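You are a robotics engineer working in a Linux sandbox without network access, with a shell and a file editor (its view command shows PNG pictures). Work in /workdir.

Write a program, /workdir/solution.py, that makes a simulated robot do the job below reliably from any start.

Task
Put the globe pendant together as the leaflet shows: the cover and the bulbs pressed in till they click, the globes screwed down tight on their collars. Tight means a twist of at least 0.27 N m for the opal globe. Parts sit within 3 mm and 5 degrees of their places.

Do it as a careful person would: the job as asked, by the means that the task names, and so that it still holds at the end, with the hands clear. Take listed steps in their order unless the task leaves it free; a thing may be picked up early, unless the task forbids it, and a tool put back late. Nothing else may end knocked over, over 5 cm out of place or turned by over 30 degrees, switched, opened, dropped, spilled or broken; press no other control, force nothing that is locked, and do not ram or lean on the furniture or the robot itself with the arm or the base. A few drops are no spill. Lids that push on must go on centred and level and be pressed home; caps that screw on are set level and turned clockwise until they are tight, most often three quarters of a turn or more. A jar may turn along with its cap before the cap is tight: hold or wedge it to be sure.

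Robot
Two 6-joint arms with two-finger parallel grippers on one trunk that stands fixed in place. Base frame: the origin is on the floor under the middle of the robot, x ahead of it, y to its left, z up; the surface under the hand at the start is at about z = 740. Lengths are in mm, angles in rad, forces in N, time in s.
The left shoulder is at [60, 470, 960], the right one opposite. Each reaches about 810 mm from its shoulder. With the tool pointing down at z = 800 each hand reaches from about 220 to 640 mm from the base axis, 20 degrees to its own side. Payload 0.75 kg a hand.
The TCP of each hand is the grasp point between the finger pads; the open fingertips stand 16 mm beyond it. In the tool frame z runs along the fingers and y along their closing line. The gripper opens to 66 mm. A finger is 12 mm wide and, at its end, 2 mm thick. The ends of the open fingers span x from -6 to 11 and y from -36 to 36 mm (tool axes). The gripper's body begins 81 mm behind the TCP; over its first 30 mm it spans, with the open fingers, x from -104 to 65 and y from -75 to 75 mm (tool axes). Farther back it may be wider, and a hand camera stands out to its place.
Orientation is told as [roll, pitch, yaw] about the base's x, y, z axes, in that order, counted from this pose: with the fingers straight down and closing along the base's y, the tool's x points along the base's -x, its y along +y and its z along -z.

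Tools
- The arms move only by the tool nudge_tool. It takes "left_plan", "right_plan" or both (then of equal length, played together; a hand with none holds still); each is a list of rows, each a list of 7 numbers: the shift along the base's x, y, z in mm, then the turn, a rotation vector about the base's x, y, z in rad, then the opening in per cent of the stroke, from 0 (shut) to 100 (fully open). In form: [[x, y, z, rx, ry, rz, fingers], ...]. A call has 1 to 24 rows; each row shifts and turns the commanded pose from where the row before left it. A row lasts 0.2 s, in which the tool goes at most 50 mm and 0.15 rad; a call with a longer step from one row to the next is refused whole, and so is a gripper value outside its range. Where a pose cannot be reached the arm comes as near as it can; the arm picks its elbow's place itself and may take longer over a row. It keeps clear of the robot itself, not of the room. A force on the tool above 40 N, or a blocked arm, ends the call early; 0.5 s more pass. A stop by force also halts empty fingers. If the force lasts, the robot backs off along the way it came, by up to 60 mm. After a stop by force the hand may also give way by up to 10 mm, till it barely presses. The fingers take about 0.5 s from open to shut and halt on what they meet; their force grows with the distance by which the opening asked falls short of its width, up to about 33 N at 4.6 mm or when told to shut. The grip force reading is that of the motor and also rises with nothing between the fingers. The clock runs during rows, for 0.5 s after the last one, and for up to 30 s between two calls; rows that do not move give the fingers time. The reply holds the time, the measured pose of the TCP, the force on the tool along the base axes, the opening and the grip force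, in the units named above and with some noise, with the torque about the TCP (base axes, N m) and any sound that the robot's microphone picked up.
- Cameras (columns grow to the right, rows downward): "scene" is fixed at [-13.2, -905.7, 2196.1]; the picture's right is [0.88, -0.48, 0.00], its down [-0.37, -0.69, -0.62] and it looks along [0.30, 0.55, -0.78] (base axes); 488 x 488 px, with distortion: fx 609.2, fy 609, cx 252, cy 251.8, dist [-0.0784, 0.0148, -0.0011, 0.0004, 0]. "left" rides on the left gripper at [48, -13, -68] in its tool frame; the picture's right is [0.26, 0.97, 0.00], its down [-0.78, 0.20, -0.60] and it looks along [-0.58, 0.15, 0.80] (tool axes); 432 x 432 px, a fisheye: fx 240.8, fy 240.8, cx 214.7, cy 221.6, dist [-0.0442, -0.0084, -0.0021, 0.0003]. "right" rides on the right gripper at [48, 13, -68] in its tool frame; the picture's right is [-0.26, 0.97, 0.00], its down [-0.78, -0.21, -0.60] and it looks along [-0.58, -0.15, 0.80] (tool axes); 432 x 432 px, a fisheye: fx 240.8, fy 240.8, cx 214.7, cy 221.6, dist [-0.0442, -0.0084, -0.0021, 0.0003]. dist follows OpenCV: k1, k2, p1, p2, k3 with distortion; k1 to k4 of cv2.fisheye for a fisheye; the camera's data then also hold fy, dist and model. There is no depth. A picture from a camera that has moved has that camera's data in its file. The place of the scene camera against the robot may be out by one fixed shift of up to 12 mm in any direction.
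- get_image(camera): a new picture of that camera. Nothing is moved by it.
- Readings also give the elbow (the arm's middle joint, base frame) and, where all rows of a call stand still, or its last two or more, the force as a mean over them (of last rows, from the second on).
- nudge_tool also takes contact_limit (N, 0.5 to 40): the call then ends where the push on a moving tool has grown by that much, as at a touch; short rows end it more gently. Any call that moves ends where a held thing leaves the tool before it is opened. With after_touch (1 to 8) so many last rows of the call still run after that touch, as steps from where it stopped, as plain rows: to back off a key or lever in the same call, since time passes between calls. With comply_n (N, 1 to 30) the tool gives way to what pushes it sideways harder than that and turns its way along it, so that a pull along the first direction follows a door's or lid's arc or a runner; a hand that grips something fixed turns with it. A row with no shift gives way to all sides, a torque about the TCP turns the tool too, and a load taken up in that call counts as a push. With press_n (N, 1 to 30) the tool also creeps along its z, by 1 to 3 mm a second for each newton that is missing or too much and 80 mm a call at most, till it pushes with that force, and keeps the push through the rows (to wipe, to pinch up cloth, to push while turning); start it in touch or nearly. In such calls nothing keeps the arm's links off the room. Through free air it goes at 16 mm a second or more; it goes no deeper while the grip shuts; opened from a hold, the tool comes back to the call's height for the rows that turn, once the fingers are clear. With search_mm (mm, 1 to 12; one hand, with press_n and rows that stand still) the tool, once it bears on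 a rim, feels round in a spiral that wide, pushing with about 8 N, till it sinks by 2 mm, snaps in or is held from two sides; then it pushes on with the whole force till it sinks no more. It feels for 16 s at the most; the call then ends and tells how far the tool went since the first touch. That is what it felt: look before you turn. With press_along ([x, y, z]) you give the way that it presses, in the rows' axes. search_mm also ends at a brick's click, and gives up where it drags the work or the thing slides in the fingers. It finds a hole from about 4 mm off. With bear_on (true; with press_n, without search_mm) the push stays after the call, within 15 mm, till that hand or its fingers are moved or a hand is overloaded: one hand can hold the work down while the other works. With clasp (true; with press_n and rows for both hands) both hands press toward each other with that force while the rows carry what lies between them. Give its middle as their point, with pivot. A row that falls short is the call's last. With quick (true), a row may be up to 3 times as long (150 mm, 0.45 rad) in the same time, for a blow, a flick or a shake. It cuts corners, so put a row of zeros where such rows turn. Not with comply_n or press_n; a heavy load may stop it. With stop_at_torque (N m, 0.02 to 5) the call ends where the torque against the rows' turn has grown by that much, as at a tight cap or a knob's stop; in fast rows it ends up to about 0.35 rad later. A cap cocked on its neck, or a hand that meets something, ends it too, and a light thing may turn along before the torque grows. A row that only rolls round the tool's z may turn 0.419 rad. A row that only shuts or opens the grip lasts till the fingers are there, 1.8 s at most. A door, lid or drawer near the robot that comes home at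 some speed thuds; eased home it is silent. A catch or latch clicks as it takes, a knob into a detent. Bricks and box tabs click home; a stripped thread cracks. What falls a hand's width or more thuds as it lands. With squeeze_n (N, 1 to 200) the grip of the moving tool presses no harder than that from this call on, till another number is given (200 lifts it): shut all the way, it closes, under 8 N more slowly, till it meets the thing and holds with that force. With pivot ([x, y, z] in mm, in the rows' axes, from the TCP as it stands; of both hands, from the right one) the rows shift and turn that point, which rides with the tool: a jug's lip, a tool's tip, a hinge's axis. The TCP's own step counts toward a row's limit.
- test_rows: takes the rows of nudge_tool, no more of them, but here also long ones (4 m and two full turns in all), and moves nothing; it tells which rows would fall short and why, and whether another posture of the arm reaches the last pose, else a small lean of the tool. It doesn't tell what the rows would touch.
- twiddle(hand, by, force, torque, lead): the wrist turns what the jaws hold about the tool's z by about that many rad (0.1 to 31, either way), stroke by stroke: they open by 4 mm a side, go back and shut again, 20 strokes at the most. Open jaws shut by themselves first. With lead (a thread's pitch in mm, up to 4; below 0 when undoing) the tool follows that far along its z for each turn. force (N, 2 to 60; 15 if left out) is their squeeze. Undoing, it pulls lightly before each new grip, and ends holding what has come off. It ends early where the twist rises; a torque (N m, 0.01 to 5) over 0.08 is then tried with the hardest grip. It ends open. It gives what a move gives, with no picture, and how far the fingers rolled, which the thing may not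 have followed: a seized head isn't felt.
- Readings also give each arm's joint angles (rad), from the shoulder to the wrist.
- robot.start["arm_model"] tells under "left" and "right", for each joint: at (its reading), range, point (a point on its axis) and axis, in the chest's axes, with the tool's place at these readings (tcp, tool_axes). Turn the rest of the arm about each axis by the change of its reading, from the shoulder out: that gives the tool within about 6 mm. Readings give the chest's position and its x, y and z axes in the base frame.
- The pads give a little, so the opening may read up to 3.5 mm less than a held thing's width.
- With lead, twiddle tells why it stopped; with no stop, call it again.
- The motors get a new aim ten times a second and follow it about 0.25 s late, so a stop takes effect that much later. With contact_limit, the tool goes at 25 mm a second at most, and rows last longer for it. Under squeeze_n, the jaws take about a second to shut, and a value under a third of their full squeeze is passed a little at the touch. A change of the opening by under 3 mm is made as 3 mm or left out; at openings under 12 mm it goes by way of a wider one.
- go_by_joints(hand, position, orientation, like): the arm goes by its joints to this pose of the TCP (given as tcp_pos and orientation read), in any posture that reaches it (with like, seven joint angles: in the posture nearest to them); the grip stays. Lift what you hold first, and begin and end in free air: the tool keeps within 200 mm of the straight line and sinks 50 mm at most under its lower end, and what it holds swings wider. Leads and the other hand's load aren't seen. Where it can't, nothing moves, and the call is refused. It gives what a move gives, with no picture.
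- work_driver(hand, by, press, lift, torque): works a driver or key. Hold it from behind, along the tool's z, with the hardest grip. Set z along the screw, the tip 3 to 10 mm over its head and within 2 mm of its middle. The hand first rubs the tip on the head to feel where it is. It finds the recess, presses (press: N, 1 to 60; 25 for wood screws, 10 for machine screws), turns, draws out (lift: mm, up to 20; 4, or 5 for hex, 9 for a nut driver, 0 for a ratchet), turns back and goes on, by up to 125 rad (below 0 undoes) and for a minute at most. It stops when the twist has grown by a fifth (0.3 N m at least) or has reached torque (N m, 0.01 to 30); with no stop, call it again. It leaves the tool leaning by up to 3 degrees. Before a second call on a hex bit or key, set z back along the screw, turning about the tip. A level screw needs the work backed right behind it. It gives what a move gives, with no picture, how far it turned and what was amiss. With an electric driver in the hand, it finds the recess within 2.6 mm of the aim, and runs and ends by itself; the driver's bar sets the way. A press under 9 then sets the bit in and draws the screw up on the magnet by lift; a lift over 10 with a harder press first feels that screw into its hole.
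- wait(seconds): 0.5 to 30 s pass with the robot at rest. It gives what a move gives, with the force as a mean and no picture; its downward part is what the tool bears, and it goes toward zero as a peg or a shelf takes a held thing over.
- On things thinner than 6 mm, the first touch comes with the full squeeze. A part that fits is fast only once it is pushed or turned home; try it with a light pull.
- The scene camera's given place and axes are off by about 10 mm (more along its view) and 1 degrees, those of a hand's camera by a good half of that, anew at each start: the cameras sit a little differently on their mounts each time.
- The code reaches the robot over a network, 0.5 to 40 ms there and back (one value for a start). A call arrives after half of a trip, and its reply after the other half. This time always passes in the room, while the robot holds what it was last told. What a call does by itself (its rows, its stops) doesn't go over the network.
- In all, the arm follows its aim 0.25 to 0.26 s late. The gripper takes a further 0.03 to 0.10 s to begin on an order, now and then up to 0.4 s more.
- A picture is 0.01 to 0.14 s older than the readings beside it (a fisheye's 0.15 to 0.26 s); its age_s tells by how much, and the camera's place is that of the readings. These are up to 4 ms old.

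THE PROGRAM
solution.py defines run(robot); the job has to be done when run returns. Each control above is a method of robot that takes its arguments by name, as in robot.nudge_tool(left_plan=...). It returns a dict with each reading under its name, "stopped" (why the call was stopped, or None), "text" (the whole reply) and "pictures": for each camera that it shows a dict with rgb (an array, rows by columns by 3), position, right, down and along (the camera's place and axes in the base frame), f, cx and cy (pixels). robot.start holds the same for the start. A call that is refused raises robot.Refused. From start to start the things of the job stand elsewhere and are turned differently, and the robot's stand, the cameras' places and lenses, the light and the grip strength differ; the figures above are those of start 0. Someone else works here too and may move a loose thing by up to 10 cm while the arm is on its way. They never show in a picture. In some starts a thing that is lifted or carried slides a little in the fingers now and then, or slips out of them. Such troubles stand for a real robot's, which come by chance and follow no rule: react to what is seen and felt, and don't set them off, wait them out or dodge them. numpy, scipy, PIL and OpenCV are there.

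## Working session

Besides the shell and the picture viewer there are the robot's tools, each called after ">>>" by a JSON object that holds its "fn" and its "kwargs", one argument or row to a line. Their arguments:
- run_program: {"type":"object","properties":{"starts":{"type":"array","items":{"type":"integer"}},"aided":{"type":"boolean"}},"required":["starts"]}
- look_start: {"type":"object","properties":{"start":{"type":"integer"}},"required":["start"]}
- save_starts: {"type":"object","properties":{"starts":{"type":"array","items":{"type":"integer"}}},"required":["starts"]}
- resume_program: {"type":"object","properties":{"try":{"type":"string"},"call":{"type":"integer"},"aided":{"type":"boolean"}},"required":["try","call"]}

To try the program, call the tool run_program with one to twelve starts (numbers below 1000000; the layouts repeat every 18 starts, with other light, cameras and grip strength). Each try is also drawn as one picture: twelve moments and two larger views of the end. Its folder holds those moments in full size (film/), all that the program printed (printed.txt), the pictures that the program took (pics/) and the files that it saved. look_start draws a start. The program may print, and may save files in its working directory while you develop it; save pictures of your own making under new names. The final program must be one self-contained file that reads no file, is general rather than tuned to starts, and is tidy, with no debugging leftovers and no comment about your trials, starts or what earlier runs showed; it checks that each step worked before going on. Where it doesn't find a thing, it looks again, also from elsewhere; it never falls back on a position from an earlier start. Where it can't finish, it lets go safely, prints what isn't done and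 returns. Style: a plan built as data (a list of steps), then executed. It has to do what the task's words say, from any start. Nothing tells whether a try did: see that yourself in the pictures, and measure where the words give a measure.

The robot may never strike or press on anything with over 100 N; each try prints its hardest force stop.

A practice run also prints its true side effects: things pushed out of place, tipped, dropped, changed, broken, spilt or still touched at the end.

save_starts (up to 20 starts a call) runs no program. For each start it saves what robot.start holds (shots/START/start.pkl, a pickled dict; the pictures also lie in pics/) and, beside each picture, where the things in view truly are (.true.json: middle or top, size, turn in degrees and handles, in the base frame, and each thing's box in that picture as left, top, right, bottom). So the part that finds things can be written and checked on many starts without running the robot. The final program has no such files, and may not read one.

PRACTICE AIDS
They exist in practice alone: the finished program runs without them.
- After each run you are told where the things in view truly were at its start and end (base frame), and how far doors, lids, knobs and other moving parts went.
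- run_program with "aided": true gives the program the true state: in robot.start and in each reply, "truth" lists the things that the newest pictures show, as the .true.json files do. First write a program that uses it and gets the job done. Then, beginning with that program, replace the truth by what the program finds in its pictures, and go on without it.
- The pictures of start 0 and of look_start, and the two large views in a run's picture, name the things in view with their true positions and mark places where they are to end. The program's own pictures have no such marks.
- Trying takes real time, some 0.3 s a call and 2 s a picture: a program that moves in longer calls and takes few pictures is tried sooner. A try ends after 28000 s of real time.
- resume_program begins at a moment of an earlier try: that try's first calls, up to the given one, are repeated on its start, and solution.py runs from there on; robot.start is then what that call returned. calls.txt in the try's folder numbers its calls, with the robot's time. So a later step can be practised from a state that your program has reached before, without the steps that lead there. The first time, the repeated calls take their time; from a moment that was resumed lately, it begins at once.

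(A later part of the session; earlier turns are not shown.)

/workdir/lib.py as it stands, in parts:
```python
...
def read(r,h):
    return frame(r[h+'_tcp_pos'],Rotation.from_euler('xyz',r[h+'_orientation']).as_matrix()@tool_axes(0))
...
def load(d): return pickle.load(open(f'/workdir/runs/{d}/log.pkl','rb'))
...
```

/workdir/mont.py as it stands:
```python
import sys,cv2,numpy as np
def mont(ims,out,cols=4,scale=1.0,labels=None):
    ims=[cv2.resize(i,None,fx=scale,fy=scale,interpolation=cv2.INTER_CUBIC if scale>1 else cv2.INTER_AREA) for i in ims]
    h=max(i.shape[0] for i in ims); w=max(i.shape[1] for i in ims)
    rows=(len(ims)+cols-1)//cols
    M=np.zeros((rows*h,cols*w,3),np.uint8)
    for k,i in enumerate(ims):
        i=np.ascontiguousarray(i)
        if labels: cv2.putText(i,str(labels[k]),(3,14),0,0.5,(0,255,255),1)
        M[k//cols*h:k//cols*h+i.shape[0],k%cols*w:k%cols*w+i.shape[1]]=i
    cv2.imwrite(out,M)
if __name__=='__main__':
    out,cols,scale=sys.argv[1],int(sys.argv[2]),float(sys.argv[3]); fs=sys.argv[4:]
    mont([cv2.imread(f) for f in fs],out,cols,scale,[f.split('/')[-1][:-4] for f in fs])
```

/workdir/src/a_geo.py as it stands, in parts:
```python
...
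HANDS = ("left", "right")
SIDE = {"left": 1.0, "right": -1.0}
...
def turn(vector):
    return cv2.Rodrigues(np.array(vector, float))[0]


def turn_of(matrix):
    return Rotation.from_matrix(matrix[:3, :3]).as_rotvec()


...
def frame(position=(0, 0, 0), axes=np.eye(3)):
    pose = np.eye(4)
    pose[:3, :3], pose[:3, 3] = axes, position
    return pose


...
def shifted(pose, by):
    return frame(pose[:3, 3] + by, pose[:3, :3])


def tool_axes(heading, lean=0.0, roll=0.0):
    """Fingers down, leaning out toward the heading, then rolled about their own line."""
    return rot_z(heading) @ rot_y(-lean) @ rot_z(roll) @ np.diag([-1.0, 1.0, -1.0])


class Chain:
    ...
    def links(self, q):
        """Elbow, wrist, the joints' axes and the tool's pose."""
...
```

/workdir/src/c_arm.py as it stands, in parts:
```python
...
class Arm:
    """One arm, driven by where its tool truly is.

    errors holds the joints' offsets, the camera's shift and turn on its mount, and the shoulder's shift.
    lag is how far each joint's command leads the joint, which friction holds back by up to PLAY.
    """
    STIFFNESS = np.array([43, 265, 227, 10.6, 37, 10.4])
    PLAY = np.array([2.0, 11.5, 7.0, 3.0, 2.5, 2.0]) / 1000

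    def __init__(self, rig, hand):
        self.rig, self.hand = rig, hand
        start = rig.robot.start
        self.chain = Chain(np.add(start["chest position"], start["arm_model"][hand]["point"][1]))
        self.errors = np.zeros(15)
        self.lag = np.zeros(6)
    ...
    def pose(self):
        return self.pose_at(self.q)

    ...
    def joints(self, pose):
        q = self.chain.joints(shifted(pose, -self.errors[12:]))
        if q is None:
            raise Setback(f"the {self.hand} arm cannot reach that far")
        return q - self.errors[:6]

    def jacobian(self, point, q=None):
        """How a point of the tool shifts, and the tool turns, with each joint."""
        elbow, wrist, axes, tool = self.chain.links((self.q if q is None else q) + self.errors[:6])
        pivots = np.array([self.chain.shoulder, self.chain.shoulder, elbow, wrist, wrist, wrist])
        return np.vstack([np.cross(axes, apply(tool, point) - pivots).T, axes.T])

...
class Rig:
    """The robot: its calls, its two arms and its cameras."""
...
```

```bash
cd /workdir; head -46 runs/006_start0/printed.txt | cut -c1-150; echo; head -64 runs/006_start6/printed.txt | cut -c1-150 | grep -v "^back"; grep -h heard runs/006_start[06]/printed.txt; python3 mont.py v/a.png 5 0.8 $(ls runs/006_start4/pics/*left.png | tail -13)
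```

```text
lifted z 844.3 w 40.7 F [ 0.5  0.1 -5.7] M [-0.11, -0.12, -0.03] obj [-136.2 -247.5   90. ] 114.0 0 
hover z 850.5 w 40.7 F [12.8 -7.7 -3.3] M [0.0, 0.11, 0.02] obj [-151.2    0.1   97. ] 134.0 1 
down z 853.8 w 40.7 F [-13.4   8.5  -1.2] M [-0.04, -0.21, 0.02] obj [-148.3    1.2  100. ] 134.0 1 
down z 856.8 w 40.7 F [-0.6  1.8  1.2] M [0.08, 0.0, 0.0] obj [-148.3    2.2  103. ] 134.0 1 
down z 850.2 w 40.7 F [ 8.9 -5.   0.8] M [0.03, 0.08, 0.01] obj [-149.2   -0.8   97. ] 134.0 1 
down z 849.6 w 40.7 F [ 7.3 -4.1  2.4] M [0.06, 0.18, 0.01] obj [-149.2    0.2   96. ] 134.0 1 
down z 849.1 w 40.7 F [-14.5   9.5  -1.1] M [-0.06, -0.19, -0.01] obj [-149.2    0.2   96. ] 134.0 1 
down z 844.6 w 40.7 F [ 7.9 -5.9  0.9] M [0.06, 0.16, -0.01] obj [-150.2    0.1   91. ] 134.0 1 
left z 902.3 w 55.7 F [-10.3   6.8  -0.9] M [-0.12, -0.11, 0.01] obj [-150.2    0.1   79. ] 134.0 0 
lifted z 865.5 w 57.9 F [-0.1 -0.6 -6.2] M [-0.09, -0.17, -0.04] obj [-115.3 -169.3  118. ] -174.0 1 
hover z 876.7 w 57.9 F [-2.9  1.5 -2.5] M [0.05, 0.06, 0.0] obj [-150.2    0.1  130. ] -160.0 0 
down z 875.4 w 57.9 F [-14.3   9.3  -1.3] M [-0.15, -0.12, -0.01] obj [-149.3    2.2  128. ] -160.0 1 
down z 874.9 w 57.9 F [-0.5  0.4  0. ] M [0.0, 0.11, -0.02] obj [-148.3    2.2  128. ] -160.0 1 
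down z 868.2 w 57.9 F [ 6.5 -4.5  0.8] M [0.06, 0.16, 0.01] obj [-150.2    0.1  121. ] -160.0 0 
down z 866.8 w 57.9 F [ 7.5 -5.  10.3] M [0.09, 0.23, 0.05] obj [-150.2    0.1  120. ] -160.0 0 
back z 869.1 w 66.0 F [ 8.5 -4.9 -1.2] M [0.0, 0.05, 0.01] obj [-150.2    0.1  120. ] -160.0 0 
grip z 869.5 w 57.9 F [ 4.2 -2.6 -0.2] M [-0.09, -0.05, 0.03] obj [-150.2    0.1  121. ] -160.0 0 
0 112.5 lag 0.5 z 870.2 w 57.9 F [-9.9  5.2 -0.6] M [-0.01, -0.06, 0.01] obj [-151.2    0.1  121. ] 178.0 1 
0 90.0 lag 0.5 z 869.5 w 57.8 F [-15.3   9.   -1.2] M [-0.29, -0.83, 0.05] obj [-150.2    0.1  120. ] 157.0 0 
0 67.5 lag 0.2 z 869.2 w 57.8 F [-3.3  2.7  1.9] M [-0.25, -0.13, 0.02] obj [-150.2    0.1  120. ] 134.0 0 
0 45.0 lag 0.2 z 868.8 w 57.6 F [-13.2   8.7  -2.3] M [-0.65, -0.43, 0.05] obj [-150.2    0.1  120. ] 112.0 0 
0 22.5 lag 0.7 z 868.7 w 57.6 F [-14.7   8.9   1.1] M [0.02, -0.23, 0.07] obj [-150.2   -0.9  120. ] 91.0 0 
0 0.0 lag 0.5 z 868.7 w 57.5 F [-13.1   7.6  -8.3] M [0.14, -0.36, 0.09] obj [-150.1    0.8  120. ] 68.0 0 
0 -22.5 lag 0.8 z 869.0 w 57.3 F [-9.6  6.7 -8.4] M [0.18, -0.54, 0.08] obj [-150.1    0.8  120. ] 47.0 0 
0 -45.0 lag 0.8 z 868.8 w 57.2 F [-8.9  4.7 -8. ] M [0.14, -0.73, 0.09] obj [-150.1    0.8  119. ] 25.0 0 
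0 -67.5 lag 0.6 z 869.9 w 57.1 F [-13.3   7.7  -7. ] M [-0.21, -0.61, 0.07] obj [-150.1    0.8  120. ] 3.0 1 
0 -90.0 lag 0.5 z 869.6 w 56.9 F [-7.6  4.5 -5.7] M [-0.26, -0.39, 0.05] obj [-150.1    0.8  119. ] -19.0 0 
0 -112.5 lag 0.5 z 869.2 w 56.9 F [ 7.1 -4.9  1.3] M [-0.02, 0.19, 0.05] obj [-150.1    0.8  119. ] -41.0 0 
0 -135.0 lag 0.6 z 868.9 w 56.9 F [-2.   0.2 -3.7] M [-0.25, -0.19, 0.04] obj [-150.1    0.8  119. ] -63.0 0 
back z 867.5 w 66.0 F [-0.3  0.2  2.6] M [0.05, 0.14, 0.0] obj [-150.1    0.8  119. ] -64.0 0 
grip z 867.3 w 56.9 F [-5.   2.5  1.6] M [-0.03, -0.12, 0.02] obj [-150.2   -0.9  119. ] -63.0 0 
1 112.5 lag 0.3 z 867.2 w 56.9 F [ 5.5 -4.   4.6] M [0.07, -0.54, 0.1] obj [-150.2   -0.9  119. ] -85.0 0 
1 90.0 lag 0.1 z 866.9 w 56.9 F [ 9.2 -5.4 10. ] M [0.23, 0.18, 0.02] obj [-150.1    0.8  119. ] -108.0 0 
1 67.5 lag 0.6 z 866.6 w 56.8 F [-2.2  1.8  6.1] M [-0.18, -0.1, 0.06] obj [-150.1    0.8  118. ] -130.0 0 
1 45.0 lag 0.5 z 865.9 w 56.8 F [-5.4  3.3  4.5] M [-0.37, -0.15, 0.07] obj [-150.1    0.8  118. ] -152.0 0 
1 22.5 lag 0.3 z 865.9 w 56.8 F [-16.6   9.7  -7.5] M [0.1, -0.33, 0.06] obj [-150.1    0.8  118. ] -175.0 0 
1 0.0 lag 0.1 z 866.0 w 56.8 F [-12.3   8.6  -5.6] M [0.09, -0.44, 0.08] obj [-150.1    0.8  118. ] 162.0 0 
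1 -22.5 lag 0.3 z 866.0 w 56.8 F [-12.4   8.4  -6.7] M [0.15, -0.65, 0.09] obj [-150.1    0.8  118. ] 140.0 0 
1 -45.0 lag 0.5 z 866.3 w 56.8 F [-11.1   8.2  -7.6] M [0.03, -0.71, 0.05] obj [-150.1   -0.2  118. ] 118.0 0 
1 -67.5 lag 0.8 z 866.4 w 56.8 F [-13.1   8.8  -6.6] M [-0.25, -0.65, 0.11] obj [-150.1   -0.2  118. ] 96.0 0 
1 -90.0 lag 0.6 z 866.4 w 56.8 F [-7.3  5.1 -4.9] M [-0.48, -0.61, 0.06] obj [-150.1   -0.2  118. ] 73.0 0 
1 -112.5 lag 0.8 z 866.2 w 56.8 F [-12.4   8.   -5.2] M [-0.51, -0.53, 0.08] obj [-150.1   -0.2  118. ] 51.0 0 
1 -135.0 lag 0.5 z 866.0 w 56.8 F [12.9 -7.1  0. ] M [-0.09, 0.06, 0.07] obj [-150.1   -0.2  117. ] 28.0 0 
back z 863.6 w 66.0 F [10.8 -7.  -0.4] M [0.03, 0.08, 0.01] obj [-150.1   -0.2  117. ] 28.0 0 
grip z 863.6 w 56.6 F [14.6 -9.6  0.2] M [0.08, 0.48, 0.02] obj [-150.1   -0.2  117. ] 28.0 0 
2 112.5 lag 0.4 z 863.1 w 56.6 F [-5.8  2.  -0.5] M [0.03, -0.5, 0.06] obj [-150.1   -0.2  117. ] 6.0 0 

lifted z 845.0 w 39.9 F [ 0.1 -0.9 -5.7] M [-0.03, -0.1, 0.2] obj [-140.9 -149.2   91. ] -151.0 0 
hover z 888.1 w 39.9 F [-0.4  0.6  1.6] M [-0.01, -0.16, 0.0] obj [-58.2   0.9 134. ] -119.0 1 
down z 878.4 w 39.9 F [ 4.  -3.6  1.7] M [0.22, 0.15, -0.03] obj [-61.1  -0.3 124. ] -118.0 2 
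down z 872.6 w 39.9 F [ 1.1 -0.8  3.1] M [0.09, 0.25, 0.0] obj [-60.1  -0.2 118. ] -118.0 2 
down z 869.5 w 39.9 F [-1.6  1.8  3.8] M [0.07, 0.21, 0.0] obj [-60.1  -0.2 115. ] -118.0 2 
down z 869.3 w 39.9 F [-7.8  6.8  5.7] M [0.23, 0.18, -0.07] obj [-60.1  -0.2 115. ] -118.0 2 
down z 868.8 w 39.3 F [ 2.6 -1.4  8.3] M [0.04, 0.22, 0.01] obj [-59.1  -0.1 115. ] -115.0 1 
down z 868.8 w 39.3 F [-0.6  1.8  8.5] M [0.11, 0.13, -0.02] obj [-59.1  -0.1 115. ] -115.0 1 
left z 909.5 w 56.3 F [ 0.3 -0.1 -4. ] M [-0.2, -0.11, -0.01] obj [-59.1  -0.1 114. ] -115.0 0 
lifted z 860.6 w 58.4 F [ 1.  -0.5 -5.4] M [0.04, -0.1, 0.2] obj [-263.4   25.7  108. ] -55.0 1 
hover z 914.1 w 58.4 F [-1.6  1.5  2.2] M [0.03, 0.01, 0.01] obj [-60.1  -0.2 162. ] -46.0 2 
down z 911.5 w 58.4 F [-1.4  1.4  3.3] M [0.21, 0.23, 0.0] obj [-60.1  -0.2 159. ] -47.0 1 
down z 911.3 w 58.4 F [0.1 1.4 2.8] M [0.12, 0.29, -0.02] obj [-59.2   0.9 159. ] -47.0 1 
down z 910.6 w 58.2 F [ 1.6 -1.3  4.1] M [0.14, 0.25, -0.03] obj [-59.2   0.9 158. ] -47.0 1 
down z 908.2 w 58.2 F [-0.9  1.3  2.3] M [-0.11, -0.05, 0.04] obj [-60.1  -0.2 156. ] -47.0 2 
grip z 902.9 w 56.7 F [-6.6  8.3  0.4] M [0.05, -0.21, -0.09] obj [-60.1  -1.2 155. ] -48.0 0 
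0 12 lag -0.7 z 903.0 w 56.7 F [ 15.4 -15.4   0.8] M [0.56, -0.29, 0.19] obj [-60.1  -0.1 155. ] -73.0 0 
0 -12 lag -1.1 z 902.8 w 56.7 F [-5.8  0.4  2.4] M [0.11, -0.59, 0.14] obj [-60.1   0.9 155. ] -98.0 0 
0 -36 lag -2.5 z 902.5 w 56.7 F [-14.    9.    5.2] M [-0.13, -0.6, 0.17] obj [-60.1   0.9 155. ] -123.0 0 
grip z 901.1 w 58.2 F [-6.3  6.4  2.9] M [0.11, -0.06, 0.02] obj [-60.1   0.9 155. ] -123.0 0 
1 12 lag -0.5 z 901.2 w 58.2 F [ 15.3 -15.    0.5] M [0.51, -0.07, 0.12] obj [-60.1   0.9 155. ] -148.0 0 
1 -12 lag -1.3 z 900.9 w 58.2 F [-7.6  3.   3.9] M [0.17, -0.52, 0.13] obj [-60.1  -0.1 155. ] -173.0 0 
1 -36 lag -1.7 z 900.5 w 58.2 F [-11.4   6.2   4.2] M [-0.08, -0.57, 0.2] obj [-60.1  -0.1 154. ] 163.0 0 
grip z 900.2 w 56.7 F [-6.9  6.4  3.2] M [-0.18, -0.25, -0.1] obj [-59.1  -0.1 154. ] 163.0 0 
2 12 lag -0.6 z 900.7 w 56.7 F [ 11.1 -10.    1.1] M [0.31, -0.25, 0.08] obj [-60.1  -0.1 154. ] 138.0 0 
2 -12 lag -1.3 z 900.2 w 56.7 F [-5.   3.4  3.8] M [0.2, -0.43, 0.12] obj [-60.1  -0.1 154. ] 113.0 0 
2 -36 lag -1.4 z 899.9 w 56.7 F [-14.1   7.1   5. ] M [-0.05, -0.47, 0.22] obj [-60.1  -0.1 154. ] 89.0 0 
grip z 899.2 w 57.5 F [0.9 0.8 2.5] M [0.06, 0.23, 0.0] obj [-60.1   0.9 154. ] 89.0 0 
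3 12 lag -1.0 z 899.5 w 57.5 F [ 7.4 -6.5  1.1] M [0.24, -0.46, -0.04] obj [-59.1  -0.1 154. ] 64.0 0 
3 -12 lag -1.5 z 899.3 w 57.5 F [-9.1  4.5  4.8] M [0.2, -0.54, 0.15] obj [-60.1  -0.1 154. ] 39.0 0 
3 -36 lag -1.3 z 898.2 w 57.1 F [-9.6  4.4  5.1] M [-0.07, -0.2, 0.13] obj [-60.1  -0.1 154. ] 17.0 0 
grip z 899.1 w 57.1 F [-7.4  6.4  2.4] M [0.15, -0.04, 0.11] obj [-60.1  -0.1 154. ] 18.0 0 
4 12 lag -0.7 z 899.2 w 57.1 F [ 13.4 -13.2   1.6] M [0.53, -0.05, 0.13] obj [-60.1  -0.1 153. ] -7.0 0 
4 -12 lag -1.7 z 898.6 w 57.1 F [-8.4  3.3  4.1] M [0.26, -0.59, 0.14] obj [-60.1  -0.1 153. ] -32.0 0 
4 -36 lag -2.1 z 898.6 w 57.1 F [-15.7   8.3   5.6] M [0.01, -0.61, 0.19] obj [-60.1  -0.1 153. ] -57.0 0 
grip z 899.1 w 57.1 F [-3.3  4.9  0.5] M [0.02, -0.09, -0.07] obj [-60.1  -0.1 153. ] -57.0 0 
5 12 lag -0.2 z 899.3 w 57.1 F [ 13.4 -15.3   0.8] M [0.49, -0.08, 0.1] obj [-60.1  -0.1 153. ] -81.0 0 
5 -12 lag -1.3 z 898.7 w 57.1 F [-9.1  5.   4.9] M [0.18, -0.32, 0.13] obj [-60.1   0.9 153. ] -106.0 0 
5 -36 lag -1.9 z 898.2 w 57.1 F [-16.1   8.8   6.3] M [-0.07, -0.33, 0.18] obj [-60.1   0.9 153. ] -130.0 0 
grip z 899.2 w 57.8 F [-9.9 10.1  2.6] M [-0.01, -0.16, -0.1] obj [-60.1   0.9 153. ] -130.0 0 
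6 12 lag -0.4 z 899.4 w 57.8 F [ 10.5 -10.2   1.3] M [0.32, -0.26, 0.07] obj [-60.1   0.9 153. ] -155.0 0 
6 -12 lag -0.9 z 899.0 w 57.8 F [-1.7  0.2  2.6] M [0.15, -0.4, 0.12] obj [-60.   -0.1 152. ] -180.0 0 
6 -36 lag -1.4 z 898.7 w 57.8 F [-10.8   4.6   3.9] M [-0.18, -0.55, 0.22] obj [-60.   -0.1 152. ] 156.0 0 
grip z 898.7 w 57.1 F [-0.1  0.5  1.3] M [-0.01, 0.15, 0.0] obj [-60.   -0.1 152. ] 156.0 0 
7 12 lag -0.6 z 899.0 w 57.1 F [10.4 -8.7  2.8] M [0.51, 0.0, 0.16] obj [-60.1   0.9 152. ] 131.0 0 
7 -12 lag -1.4 z 898.5 w 57.1 F [-6.8  3.8  4.9] M [0.3, -0.44, 0.16] obj [-60.   -0.1 152. ] 106.0 0 
7 -36 lag -1.5 z 897.7 w 56.9 F [-13.2   6.7   5.9] M [0.13, -0.36, 0.2] obj [-60.   -0.1 152. ] 83.0 0 
grip z 898.3 w 58.0 F [ 0.5 -1.4  4.7] M [0.09, 0.19, 0.17] obj [-60.   -0.1 152. ] 82.0 0 
8 12 lag -0.6 z 898.5 w 57.8 F [ 13.3 -13.6  -0.4] M [0.51, -0.09, 0.16] obj [-60.   -0.1 152. ] 57.0 0 
8 -12 lag -1.2 z 898.4 w 57.8 F [-5.1  3.   3.9] M [0.17, -0.61, 0.13] obj [-60.   -0.1 152. ] 33.0 0 
8 -36 lag -1.7 z 897.4 w 57.8 F [-12.    5.7   5.2] M [0.1, -0.53, 0.22] obj [-60.   -0.1 152. ] 8.0 0 
grip z 899.0 w 56.9 F [ 0.2 -0.2  1.3] M [0.03, 0.17, 0.02] obj [-60.   -0.1 152. ] 8.0 0 
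9 12 lag -0.4 z 899.2 w 56.9 F [ 14.8 -13.3   1.7] M [0.54, -0.05, 0.13] obj [-60.   -1.1 151. ] -16.0 0 
9 -12 lag -1.2 z 898.9 w 56.9 F [-2.  -1.3  3.4] M [0.15, -0.59, 0.14] obj [-60.   -0.1 151. ] -40.0 0 
```

View /workdir/v/a.png

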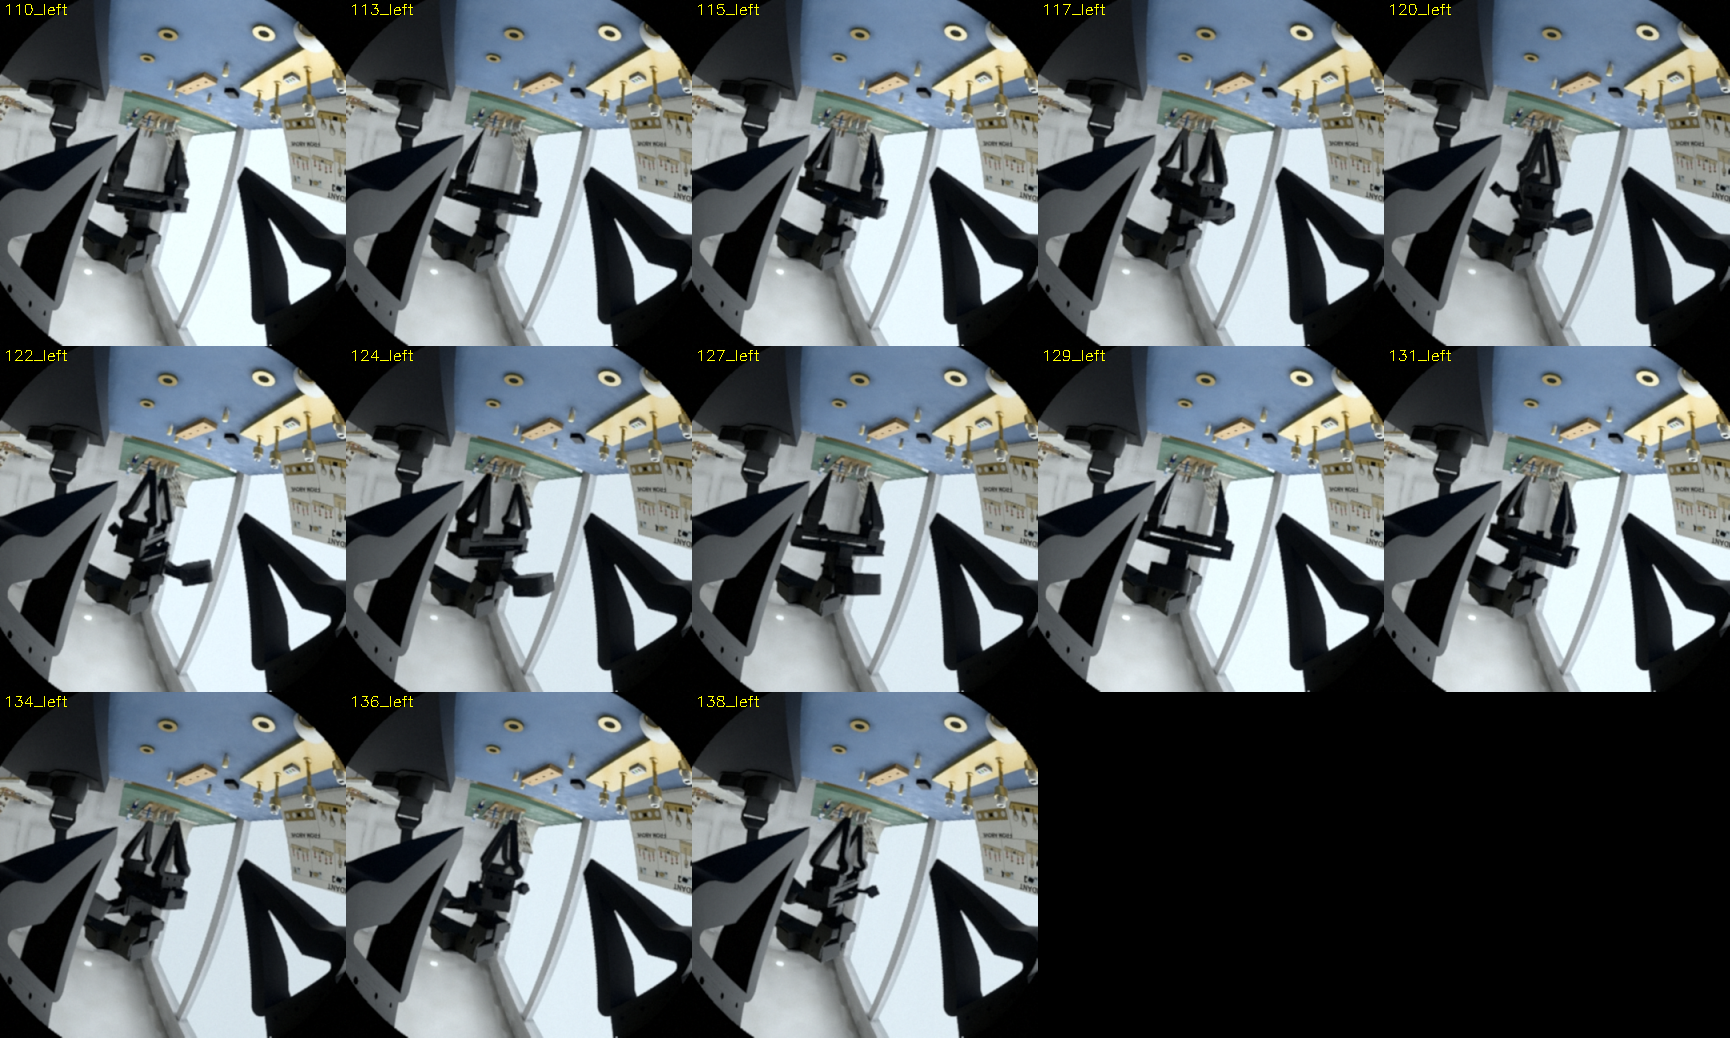

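```bash
cd /workdir
cat > t.py <<'E'
from lib import *
import sys
K=Arm.STIFFNESS
def series(run,hand):
    L=load(run)
    class Rb: start=L[0][2]
    rig=Rig(Rb); a=rig.arms[hand]; cmd=a.chain.pose(a.q); out=[]
    for i,(n,kw,r,_) in enumerate(L):
        if n!='nudge_tool' or 'refused' in r: continue
        a.read(r); traj=[]
        for row in kw.get(hand+'_plan',[]):
            cmd=frame(cmd[:3,3]+row[:3],turn(row[3:6])@cmd[:3,:3]); traj.append(a.chain.joints(cmd))
        if r['stopped']: break
        tau=-a.jacobian([0,0,0]).T@np.r_[a.force/1000,a.moment]
        if traj: out.append((i,r['clock'],a.chain.joints(cmd),a.q.copy(),tau,np.array(traj)))
    return out
if __name__=='__main__':
    o=series(sys.argv[1],sys.argv[2])
    np.set_printoptions(formatter={'float':lambda x:'%6.1f'%x})
    for p,c in list(zip(o,o[1:]))[int(sys.argv[3]):int(sys.argv[4])]:
        print('%3d %5.1f'%c[:2],'dcmd',np.clip((c[2]-p[2])[1:3]*1e3,-99,99),'dq',np.clip((c[3]-p[3])[1:3]*1e3,-99,99),'cmd-q',(c[2]-c[3])*1e3,'tau/K',c[4]/K*1e3)
E
cp t.py fr.py; python3 t.py 006_start0 left 2 44
```

```text
  5   9.1 dcmd [  -0.0   -8.4] dq [   1.6  -12.8] cmd-q [  -4.9   13.5  -13.7   21.5   -3.7  -19.4] tau/K [   2.9   -1.3   -8.8   -3.2  -26.7   -4.0]
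  6   9.9 dcmd [  -0.1    0.1] dq [  -0.0   -0.5] cmd-q [  -6.4   13.5  -13.1   27.4   -7.1  -22.8] tau/K [  14.3   -0.7   -9.7   29.7  -33.1    5.8]
  7  10.6 dcmd [   0.1   -0.2] dq [  -0.8    0.9] cmd-q [ -10.7   14.3  -14.2   20.4  -12.2  -28.7] tau/K [   5.4   -1.6   -7.7    8.9  -28.4    1.0]
  9  12.2 dcmd [  90.4   34.8] dq [  85.5   28.7] cmd-q [ -10.1   19.2   -8.0   25.7   -5.1  -29.4] tau/K [  -5.2    5.5    6.1  -13.0    8.1   -3.9]
 10  13.0 dcmd [   3.9    0.2] dq [   6.9    0.1] cmd-q [  -6.2   16.2   -7.9   33.2  -10.7  -29.1] tau/K [  -3.7    2.3    0.3    2.1   -6.9    6.7]
 11  13.7 dcmd [   0.1   -0.1] dq [   2.1   -1.7] cmd-q [  -6.0   14.2   -6.4   28.0  -15.8  -33.3] tau/K [   8.0    7.5    2.2    1.7  -12.1  -14.2]
 12  14.4 dcmd [ -23.3  -21.0] dq [  -1.0   -6.4] cmd-q [  -5.9   -8.1  -21.0   20.6    1.0  -29.2] tau/K [   6.8   -7.4   -4.3    3.8    0.9   -4.8]
 13  15.4 dcmd [  -0.2   -0.0] dq [  -0.7   -1.9] cmd-q [  -5.5   -7.6  -19.1   25.1    4.2  -27.4] tau/K [  -1.6   -6.4   -3.2   -7.9    4.2   -2.1]
 14  16.1 dcmd [  -0.0    0.1] dq [  -0.5   -2.7] cmd-q [  -6.6   -7.1  -16.2   31.5   -4.3  -29.9] tau/K [   0.6   -6.9   -6.1   10.1   -4.8    6.7]
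 15  17.6 dcmd [   0.0    0.0] dq [  -0.7   -5.7] cmd-q [  -5.3   -6.4  -10.5   28.3  -10.7  -26.2] tau/K [   3.1    1.7    4.6   -7.4   10.1   -7.8]
 16  19.3 dcmd [ -99.0  -30.8] dq [ -99.0  -32.1] cmd-q [  -6.4  -13.7   -9.1   14.8  -11.9  -19.5] tau/K [  -3.6   -8.0   -5.1  -10.7    5.1   -2.9]
 17  21.1 dcmd [ -99.0  -99.0] dq [ -99.0  -99.0] cmd-q [  -5.8  -14.3   -8.5   15.4   -8.9  -13.2] tau/K [   5.9   -7.1   -4.6    8.9    8.6   -0.1]
 18  23.8 dcmd [  99.0  -99.0] dq [  99.0  -99.0] cmd-q [  -0.3    3.5  -17.6   14.2    3.3   -3.6] tau/K [  10.5   -5.1   -8.7   14.9  -56.5   -2.9]
 19  25.6 dcmd [ -84.4   99.0] dq [ -50.0   99.0] cmd-q [  -2.4  -30.9    2.3   13.5   -8.1   -6.6] tau/K [   0.7    2.8   12.1    8.1   76.5    2.0]
 20  26.5 dcmd [  -0.3    0.8] dq [  -5.4   12.4] cmd-q [  -8.8  -25.8   -9.3   15.7    3.3   -6.4] tau/K [   8.0    6.3   17.4    6.4   99.5   -2.9]
 21  27.3 dcmd [  -0.7   -0.1] dq [   0.3   -5.9] cmd-q [  -7.6  -26.8   -3.5   21.2    3.9   -4.2] tau/K [  -3.9    5.4   17.3    1.1  105.3    3.9]
 22  28.0 dcmd [  -0.2    4.0] dq [  -0.7    1.7] cmd-q [  -3.9  -26.3   -1.1   21.3   -5.9   -5.6] tau/K [  -5.1   -8.6   -6.3    1.0   -6.9    0.1]
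 23  28.8 dcmd [  -0.0    3.2] dq [  -2.5    0.8] cmd-q [  -5.0  -23.8    1.3   14.8  -10.8  -11.9] tau/K [   2.8   -8.7   -8.0    9.0  -20.5    3.9]
 24  29.5 dcmd [  -0.2    7.4] dq [   2.3   -5.0] cmd-q [  -7.2  -26.3   13.7   13.7  -17.6  -12.1] tau/K [   0.3    3.1    8.8    3.0   50.2   -2.8]
 25  30.4 dcmd [  -0.2    9.6] dq [  -0.3   23.5] cmd-q [  -5.3  -26.2   -0.2   17.0   -4.5  -11.4] tau/K [ -10.4    3.6   15.4  -15.6   95.1    1.0]
 26  31.4 dcmd [  -7.0   -0.7] dq [  -5.4    6.5] cmd-q [  -8.3  -27.8   -7.4   16.2    0.8   -5.7] tau/K [  -5.5   -1.6    9.9   -1.4   77.6    2.0]
 28  32.5 dcmd [  34.9  -22.4] dq [   4.5  -19.7] cmd-q [  -7.5    2.6  -10.1   11.5   -2.9   -5.3] tau/K [   0.3   -8.1  -16.0   -6.8  -80.5    1.6]
 29  33.6 dcmd [  -1.2   -8.5] dq [   6.4  -22.5] cmd-q [  -7.4   -5.0    3.9   17.5   -9.3   -4.8] tau/K [ -16.4    1.9    0.0  -28.7   -8.9   -0.2]
 30  34.8 dcmd [  -1.9    7.5] dq [  -0.4   22.6] cmd-q [  -5.6   -6.5  -11.2   16.4    6.4   -2.9] tau/K [  -8.4    5.6   10.6   -9.2   52.8    1.0]
 31  35.7 dcmd [   2.2   17.5] dq [  -1.0    3.9] cmd-q [  -2.8   -3.3    2.3   15.4   -6.4   -3.3] tau/K [  -6.8    8.0   10.6   -4.4   40.5    1.1]
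 32  36.6 dcmd [   0.3    1.5] dq [   5.6   -9.3] cmd-q [  -4.4   -8.7   13.1   14.4  -15.9   -3.5] tau/K [  -2.3   -8.8  -17.4   -9.5  -88.5   -1.2]
 33  37.6 dcmd [   0.2    1.2] dq [  -0.4   15.9] cmd-q [  -6.0   -8.0   -1.6   20.5    0.2   -5.1] tau/K [  10.2    5.6   10.2   17.5   48.6   -0.8]
 34  39.4 dcmd [   0.0    0.0] dq [  -0.0    1.7] cmd-q [  -5.2   -8.0   -3.2   18.4   -0.1   -4.1] tau/K [  -4.4    0.6    1.9   -0.6    9.8   -0.8]
 35  40.9 dcmd [  18.1  -99.0] dq [  48.3  -99.0] cmd-q [  -4.1  -38.3   70.2   13.1  -42.4   -3.0] tau/K [  -3.1   -4.0   -8.8   -0.3  -62.5    1.0]
 36  43.3 dcmd [ -99.0   99.0] dq [ -99.0   99.0] cmd-q [  -8.2  -20.1    9.8   16.6  -14.0  -10.8] tau/K [   5.5   -0.1   12.8   18.3   55.6    4.1]
 37  45.0 dcmd [  99.0   85.1] dq [  99.0   89.0] cmd-q [  -4.6    8.7    5.9   18.8  -12.9  -14.0] tau/K [   7.1    4.0    3.2   18.4   -0.3    5.0]
 38  46.0 dcmd [   9.9    0.1] dq [   7.8    3.0] cmd-q [  -5.4   10.7    3.1   19.5  -14.2  -14.6] tau/K [  -4.8    4.1    3.3   -3.4    0.4    2.9]
 39  46.7 dcmd [   0.7   -0.0] dq [   3.7   -1.6] cmd-q [  -9.3    7.8    4.6   16.2  -12.7  -15.0] tau/K [   2.1    3.7    2.1    7.6   -4.5    1.1]
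 41  48.3 dcmd [  78.2   14.0] dq [  72.5   17.5] cmd-q [  -9.4   13.5    1.1   22.5   -9.9  -26.3] tau/K [  11.0    6.9    6.7    7.8    8.0   -3.8]
 42  49.2 dcmd [   6.2   -0.0] dq [   5.5    2.3] cmd-q [  -8.5   14.2   -1.2   25.4   -9.7  -22.7] tau/K [  -0.9    4.3    3.6    9.7    1.5    5.9]
 43  50.7 dcmd [   0.0    0.0] dq [   0.4    0.4] cmd-q [  -8.7   13.8   -1.6   25.4   -8.8  -22.9] tau/K [  -4.0    9.8    6.3    9.8    1.7    7.0]
 44  52.4 dcmd [ -99.0  -88.3] dq [ -99.0  -72.0] cmd-q [  -5.7  -16.6  -17.9   15.9   -3.4  -12.0] tau/K [   6.2  -10.2   -6.1    1.1    6.5   -4.0]
 45  54.0 dcmd [ -64.3  -86.5] dq [ -58.1  -97.8] cmd-q [  -6.1  -22.8   -6.6   14.6   -6.5  -11.0] tau/K [   1.2   -8.7   -4.9   -3.8    8.9   -3.0]
 46  56.3 dcmd [  99.0  -99.0] dq [  99.0  -99.0] cmd-q [  -0.5  -23.2   40.0   13.2  -29.8   -1.8] tau/K [  -1.9   -8.9  -13.7    3.2  -78.5    1.1]
 47  57.7 dcmd [ -61.0   99.0] dq [ -34.4   99.0] cmd-q [  -4.8  -49.8   34.6   15.5  -25.8   -9.5] tau/K [   7.6    2.6   15.9    6.0  107.9   -0.9]
 48  58.6 dcmd [  -4.8    0.4] dq [ -16.3   21.1] cmd-q [  -6.4  -38.3   14.0   14.4  -12.4   -3.0] tau/K [   1.6    3.9   17.0    6.7  108.1   -0.8]
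 49  59.4 dcmd [  -0.4    2.4] dq [  -1.4    2.8] cmd-q [  -4.3  -37.2   13.5   20.4  -12.4   -2.7] tau/K [   7.0   -1.3    6.4   18.8   53.7   -0.7]
```

```bash
cd /workdir; cat > fr.py <<'E'
from lib import *
import sys
def series(run,hand):
    L=load(run)
    class Rb: start=L[0][2]
    rig=Rig(Rb); a=rig.arms[hand]; cmd=frame(a.chain.pose(a.q)[:3,3],tool_axes(0)); out=[]
    mirror = np.array([-SIDE[hand], 1, 1, -SIDE[hand], 1, -SIDE[hand]])
    for i,(n,kw,r,_) in enumerate(L):
        if n=='get_image' or 'refused' in r: continue
        if n not in('nudge_tool','start') or r.get('stopped') or 'measured one' in r['text']: break
        a.read(r); traj=[cmd]
        for row in kw.get(hand+'_plan',[]):
            cmd=frame(cmd[:3,3]+row[:3],turn(row[3:6])@cmd[:3,:3]); traj.append(cmd)
        tau=-a.jacobian([0,0,0]).T@np.r_[a.force/1000,a.moment]
        if len(traj)>1 or i==0: out.append(dict(i=i,t=r['clock'],cmd=cmd,q=a.q.copy(),qc=np.delete(r[hand+"_joint angles"],2)*mirror,tau=tau,traj=traj,F=a.force))
    return a,out
if __name__=='__main__':
    np.set_printoptions(formatter={'float':lambda x:'%6.2f'%x})
    for run,h in (('004_start0','left'),('004_start1','right'),('006_start0','left'),('006_start4','right'),('006_start8','left')):
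        a,o=series(run,h)
        d=np.array([e['q']-e['qc'] for e in o])*1e3
        dp=np.array([(a.chain.pose(e['q'])-a.chain.pose(e['qc']))[:3,3] for e in o])
        print(run,len(o),d.mean(0),d.std(0),dp.mean(0),dp.std(0), turn_of(a.chain.pose(o[0]['q'])[:3,:3]@tool_axes(0).T)*1e3)
    a,o=series('006_start8','left')
    for e in o[-16:]: print((a.chain.joints(e['cmd'])-e['q'])*1e3,e['tau'])
E
python3 fr.py
```

```text
004_start0 74 [  0.15  -0.29  -0.19   0.16  -0.30  -0.84] [  0.67   0.80   1.05   0.83   1.12   0.86] [  0.15   0.02   0.17] [  0.24   0.29   0.29] [ 12.02   9.98  -4.06]
004_start1 74 [  0.24  -0.82   1.09  -0.39  -1.31   0.88] [  0.65   0.75   1.20   0.87   1.21   0.99] [ -0.04   0.00   0.05] [  0.26   0.28   0.28] [ -9.03   8.97   6.04]
006_start0 129 [  0.11   0.18  -0.69   0.06   0.20  -0.64] [  0.70   1.80   3.22   0.90   2.12   0.91] [  0.12  -0.01   0.10] [  0.26   0.34   0.37] [ 12.02   9.98  -4.06]
006_start4 102 [  0.06  -0.31   0.54  -0.37  -0.91   1.10] [  0.58   0.77   1.26   1.41   1.36   1.50] [  0.03   0.02   0.09] [  0.24   0.26   0.41] [ -9.02  11.98   4.05]
006_start8 87 [  0.16   0.91  -0.69   1.68   0.06  -2.05] [  0.68   0.84   1.17   1.71   1.15   1.66] [  0.22  -0.05  -0.16] [  0.30   0.39   0.49] [ 10.01  10.99  -2.05]
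[  2.89  17.36 -16.92  12.77  -6.65 -28.58] [ -0.43   3.42  -1.40   0.20  -2.01  -0.13]
[  3.05  17.18 -16.11  13.54  -6.76 -28.85] [ -0.03   3.68  -0.97   0.11  -1.79  -0.14]
[  3.16  16.95 -15.59  13.90  -6.92 -29.23] [ -0.68   3.64  -1.07   0.12  -1.96  -0.11]
[ -0.45  -5.05  -6.68  -3.42   3.40 -19.61] [ -0.28   0.57   1.72  -0.65   0.61  -0.07]
[ -5.64  16.54  -2.89  -4.14   2.93 -27.81] [ -1.53   3.17   1.18  -0.72  -0.67  -0.17]
[ -6.49  29.62   3.05 -16.67  -1.54 -32.04] [ -0.96   8.10   4.98  -1.84  -0.53  -0.23]
[ -9.08  42.44   4.46 -35.58   2.28 -34.57] [ -0.09  11.21   7.77  -2.43  -0.20  -0.29]
[-10.29  50.86  16.02 -38.04  -3.92 -55.66] [ -1.20  13.40   8.19  -2.98  -0.63  -0.48]
[-13.22  61.92  30.16 -58.06   2.60 -47.96] [ -0.76  17.89  12.88  -4.16   0.60  -0.52]
[-16.35  68.17  37.78 -50.62   6.12 -50.70] [ -1.65  18.72  13.91  -4.23   0.65  -0.43]
[-16.24  80.16  41.50 -71.53   0.04 -64.15] [ -0.68  21.90  15.78  -4.90   0.83  -0.63]
[  2.60  15.95 -10.46  40.08  -3.53  13.04] [  0.45   3.53  -0.26   0.64  -1.19   0.48]
[  2.90  -1.08 -27.15  28.98   4.58  24.93] [  0.19  -2.48  -2.53   1.29  -0.45   0.46]
[  1.39   7.36 -12.50  20.28   0.32 -18.42] [  0.13   1.74  -0.10   0.29  -0.60   0.13]
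[  1.47   7.63 -13.89  12.23   3.62 -16.77] [ -0.47  -0.01  -0.42   0.01  -0.44  -0.05]
[ -3.86 -26.95   8.00  15.80  -0.37 -26.37] [  1.24  -1.99   0.87  -0.17   1.59  -0.04]
```

```bash
cd /workdir; sed -i 's/227, 10.6, 37/227, 78, 37/' src/c_arm.py; cat > t.py <<'E'
from fr import *
K=Arm.STIFFNESS
np.set_printoptions(formatter={'float':lambda x:'%6.2f'%x})
def grav(a,q,p):
    el,wr,ax,T=a.chain.links(q); sh=a.chain.shoulder
    piv=np.array([sh,sh,el,wr,wr,wr]); g=np.array([0,0,-1.])
    def tq(P,n): return np.array([np.cross(P-piv[j],g)@ax[j]/1000 if j<n else 0 for j in range(6)])
    return p[0]*tq(el,2)+p[1]*tq(wr,3)+p[2]*(tq(wr+100*T[:3,2],6)-tq(wr,6))+p[3]*(tq(wr+100*T[:3,0],6)-tq(wr,6))
for run,h in [(f'004_start{s}',h) for s in (0,1,4,6) for h in HANDS]:
    a,o=series(run,h)
    rows=[]
    for e0,e in zip(o,o[1:]):
        qs=np.array([a.chain.joints(c) for c in e['traj'][-3:]]); mv=qs[-1]-qs[0]
        rows.append((e,np.sign(mv),(np.abs(mv)>0.006)&(np.abs(e['q']-e0['q'])>0.04)))
    def res(x):
        r=[]
        for e,sg,ok in rows:
            qc=a.chain.joints(shifted(e['cmd'],x[:3]))
            r.append(((qc-e['q']+grav(a,e['q'],x[3:7])/K)*1e3-sg*x[7:13])*ok)
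        return np.array(r)
    s=least_squares(lambda x:res(x).ravel(),np.zeros(13),loss='soft_l1'); r=res(s.x); ok=np.array([x[2] for x in rows])
    print(run,h,'dp',s.x[:3],'g',s.x[3:7],'play',s.x[7:],'rms',np.sqrt((r**2).sum(0)/ok.sum(0)))
x=s.x
for e0,e in list(zip(o,o[1:]))[-34:]:
    c=lambda e:a.chain.joints(shifted(e['cmd'],x[:3]))
    print('%5.1f'%e['t'],'dcmd',np.clip((c(e)-c(e0))[[0,1,2,4]]*1e3,-99,99),'dq',np.clip((e['q']-e0['q'])[[0,1,2,4]]*1e3,-99,99),'lag',((c(e)-e['q']+grav(a,e['q'],x[3:7])/K)*1e3)[[0,1,2,4]],'tau/K',(e['tau']/K*1e3)[[0,1,2,4]])
E
python3 t.py
```

```text
004_start0 left dp [ -0.83  -1.09   8.07] g [ 13.55   6.13   0.66   0.87] play [  1.15  15.25  10.53   3.00  -0.04   3.29] rms [  3.56   5.02   7.91   3.33   6.69   6.16]
004_start0 right dp [ -0.33  -0.96   5.50] g [ 26.09   2.59   0.72  -0.80] play [  0.35  14.33  10.59   3.67   1.82   2.64] rms [  3.47   5.65   8.70   2.76   6.18   3.42]
004_start1 left dp [  0.41   0.51   6.41] g [  1.83   6.76   0.90   1.21] play [ -0.27  12.12   8.84   6.25   5.59   3.30] rms [  4.33   5.32   6.97   4.70   5.38   9.71]
004_start1 right dp [  0.42  -1.11   8.84] g [ 11.64   8.19  -3.93   2.01] play [  0.68  11.66   8.27   6.24   6.00   6.84] rms [  3.07   6.10  12.03   6.50   4.61   7.23]
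004_start4 left dp [  1.33   0.49   9.61] g [ -3.68  10.29  -4.43   2.22] play [  1.49   7.73   6.36   5.96   5.15   0.47] rms [  3.43   4.79   8.24   5.14   7.19   7.51]
004_start4 right dp [  1.37  -0.39   7.93] g [ 11.91   6.29   1.35   1.12] play [ -0.64  11.50   4.65   2.97   1.04  -0.66] rms [  4.76   3.73   7.47   3.46   5.28   6.49]
004_start6 left dp [  1.58   0.48  12.40] g [  8.56   6.94   3.89   1.13] play [ -0.61  12.49   8.44   3.21   7.64   2.22] rms [  2.57   3.84   5.73   5.76   6.38   6.51]
004_start6 right dp [  0.92  -0.09   5.51] g [ 13.88   4.81   2.89  -0.01] play [  0.49  11.76   5.68   4.86   2.61   2.41] rms [  2.69   3.20   3.02   2.27   2.23   3.83]
 77.5 dcmd [  2.07  -3.87   6.18  -2.33] dq [  3.39  -4.74   9.46  -4.59] lag [  5.48 -15.99   7.35  -4.33] tau/K [  5.82   1.86  12.83  50.06]
 78.2 dcmd [  2.08  -3.85   6.14  -2.31] dq [  3.09  -2.23   1.55   0.65] lag [  4.48 -17.65  11.95  -7.28] tau/K [ -2.47   0.02  11.35  50.03]
 78.9 dcmd [  2.48   3.23  -5.16   1.91] dq [  2.49  -1.03   3.42  -2.42] lag [  4.47 -13.41   3.37  -2.96] tau/K [  0.44  -2.50   5.56  33.77]
 79.7 dcmd [  2.47   3.25  -5.20   1.92] dq [  2.55  -0.88   0.40   0.46] lag [  4.40  -9.28  -2.22  -1.49] tau/K [  3.93  -2.29   1.95  18.12]
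 80.4 dcmd [  2.46   3.27  -5.23   1.94] dq [  3.21  -0.16  -0.83  -1.05] lag [  3.65  -5.86  -6.63   1.51] tau/K [  5.74  -3.62  -3.50  -0.30]
 81.1 dcmd [  2.45   3.29  -5.27   1.96] dq [  1.49  -0.15  -7.12   2.07] lag [  4.62  -2.41  -4.75   1.44] tau/K [  6.43  -5.42  -7.42 -12.05]
 81.8 dcmd [  2.44   3.30  -5.30   1.98] dq [  2.99   0.74  -6.08   3.32] lag [  4.06   0.18  -3.96   0.12] tau/K [  0.65  -3.41  -7.47 -19.77]
 82.5 dcmd [  2.43   3.32  -5.34   2.00] dq [  0.18  -0.84  -4.57   1.54] lag [  6.32   4.34  -4.71   0.61] tau/K [ 12.22  -2.85  -7.04 -19.68]
 83.2 dcmd [ -2.43  -3.32   5.34  -2.00] dq [  2.89   0.55  -0.20  -0.38] lag [  1.00   0.47   0.83  -1.01] tau/K [  4.19  -0.94   0.41   5.13]
 84.0 dcmd [ -2.44  -3.30   5.30  -1.98] dq [  0.00   0.00   0.00   0.00] lag [ -1.44  -2.83   6.13  -2.99] tau/K [  2.91   2.33   7.26  23.11]
 84.7 dcmd [ -2.45  -3.29   5.27  -1.96] dq [ -0.49  -1.57   7.10  -2.62] lag [ -3.41  -4.58   4.29  -2.35] tau/K [ -5.86   0.96   9.09  36.53]
 85.4 dcmd [ -2.46  -3.27   5.23  -1.94] dq [ -3.52  -0.14   1.98   0.19] lag [ -2.35  -7.72   7.54  -4.50] tau/K [  3.85   1.33   9.76  38.13]
 86.1 dcmd [ -2.47  -3.25   5.20  -1.92] dq [ -1.80  -0.11   8.22  -2.90] lag [ -3.02 -10.88   4.48  -3.57] tau/K [ -1.98   1.04  11.23  44.69]
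 86.8 dcmd [ -2.48  -3.23   5.16  -1.91] dq [ -0.23  -1.92   6.94  -4.81] lag [ -5.28 -12.24   2.69  -0.66] tau/K [  1.64  -0.30  11.42  50.29]
 87.6 dcmd [ -2.49  -3.22   5.12  -1.89] dq [ -2.27  -2.42   4.29  -1.84] lag [ -5.50 -13.08   3.53  -0.70] tau/K [  0.23  -1.89   9.91  48.65]
 88.3 dcmd [ -2.50  -3.20   5.09  -1.87] dq [ -2.91  -3.00   4.52  -1.49] lag [ -5.10 -13.34   4.10  -1.08] tau/K [ -5.32   0.72  11.97  49.17]
 89.0 dcmd [ -2.51  -3.18   5.05  -1.85] dq [ -3.08  -3.09   5.00  -1.89] lag [ -4.53 -13.49   4.15  -1.05] tau/K [-12.18  -1.49  10.77  50.98]
 89.7 dcmd [ -2.52  -3.17   5.02  -1.83] dq [ -3.18  -1.89   3.06  -1.14] lag [ -3.88 -14.81   6.11  -1.74] tau/K [ -4.38  -0.04  10.66  45.71]
 90.5 dcmd [ -0.00  -1.36  -3.03   4.39] dq [ -0.01  -3.14   0.14   0.01] lag [ -3.87 -13.08   2.95   2.66] tau/K [  9.80  -0.97   9.81  49.68]
 91.2 dcmd [  0.00  -1.34  -3.05   4.40] dq [ -0.22  -1.54   1.09   0.45] lag [ -3.65 -12.91  -1.20   6.60] tau/K [  5.31  -3.11   6.10  42.79]
 91.9 dcmd [  0.00  -1.32  -3.08   4.41] dq [ -0.93  -1.45   1.01   5.42] lag [ -2.72 -12.82  -5.30   5.55] tau/K [ -1.53  -4.33   2.02  27.28]
 92.6 dcmd [  0.00  -1.30  -3.11   4.41] dq [ -0.04   0.43  -2.35   6.90] lag [ -2.68 -14.54  -6.06   3.03] tau/K [  1.74  -5.74  -1.09  18.01]
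 93.3 dcmd [  0.00  -1.28  -3.14   4.42] dq [  0.28  -1.61  -1.24   2.85] lag [ -2.96 -14.24  -7.96   4.60] tau/K [  0.21  -6.57  -2.31  14.89]
 94.0 dcmd [  0.00  -1.26  -3.17   4.43] dq [ -1.30  -0.02  -4.83   4.87] lag [ -1.66 -15.47  -6.28   4.16] tau/K [ -0.64  -5.71  -1.63  15.16]
 94.8 dcmd [  0.00   1.26   3.17  -4.43] dq [  1.19  -1.13   0.08   1.04] lag [ -2.85 -13.10  -3.19  -1.30] tau/K [  3.71  -3.39   1.30  18.60]
 95.5 dcmd [  0.00   1.28   3.14  -4.42] dq [ -0.07  -0.14  -0.49  -0.36] lag [ -2.78 -11.68   0.44  -5.36] tau/K [ -5.21  -3.30   2.12  17.50]
 96.2 dcmd [  0.00   1.30   3.11  -4.41] dq [  0.07  -0.81   0.48  -6.65] lag [ -2.84  -9.58   3.08  -3.07] tau/K [ -5.88   1.63  10.89  40.69]
 96.9 dcmd [ -0.00   1.32   3.08  -4.41] dq [ -0.35   0.43  -0.73  -2.68] lag [ -2.50  -8.68   6.91  -4.77] tau/K [  7.44   1.98  10.87  40.57]
 97.7 dcmd [  0.00   1.34   3.05  -4.40] dq [  0.46  -1.17   6.73  -7.55] lag [ -2.96  -6.19   3.22  -1.60] tau/K [ -8.03   0.45   8.62  33.95]
 98.4 dcmd [  0.00   1.36   3.03  -4.39] dq [ -0.17   0.58   1.85  -2.43] lag [ -2.80  -5.40   4.40  -3.56] tau/K [  1.29   0.02   7.81  32.31]
 99.1 dcmd [  0.00   1.38   3.00  -4.38] dq [ -1.17  -0.15   0.91  -4.92] lag [ -1.62  -3.87   6.49  -2.98] tau/K [-12.11   0.80   7.73  29.17]
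 99.8 dcmd [ -0.00   1.40   2.97  -4.37] dq [  0.08  -0.07   3.95  -3.88] lag [ -1.70  -2.40   5.50  -3.48] tau/K [ -0.65   1.56   8.50  30.20]
100.5 dcmd [  0.00   1.42   2.94  -4.36] dq [  0.05  -0.62   4.49  -3.87] lag [ -1.75  -0.37   3.95  -3.97] tau/K [ -1.23   1.14   7.37  26.38]
101.3 dcmd [ -0.00   1.44   2.91  -4.36] dq [ -0.60   0.52   4.40  -5.91] lag [ -1.15   0.55   2.45  -2.41] tau/K [ -8.31   0.81   7.06  25.99]
```

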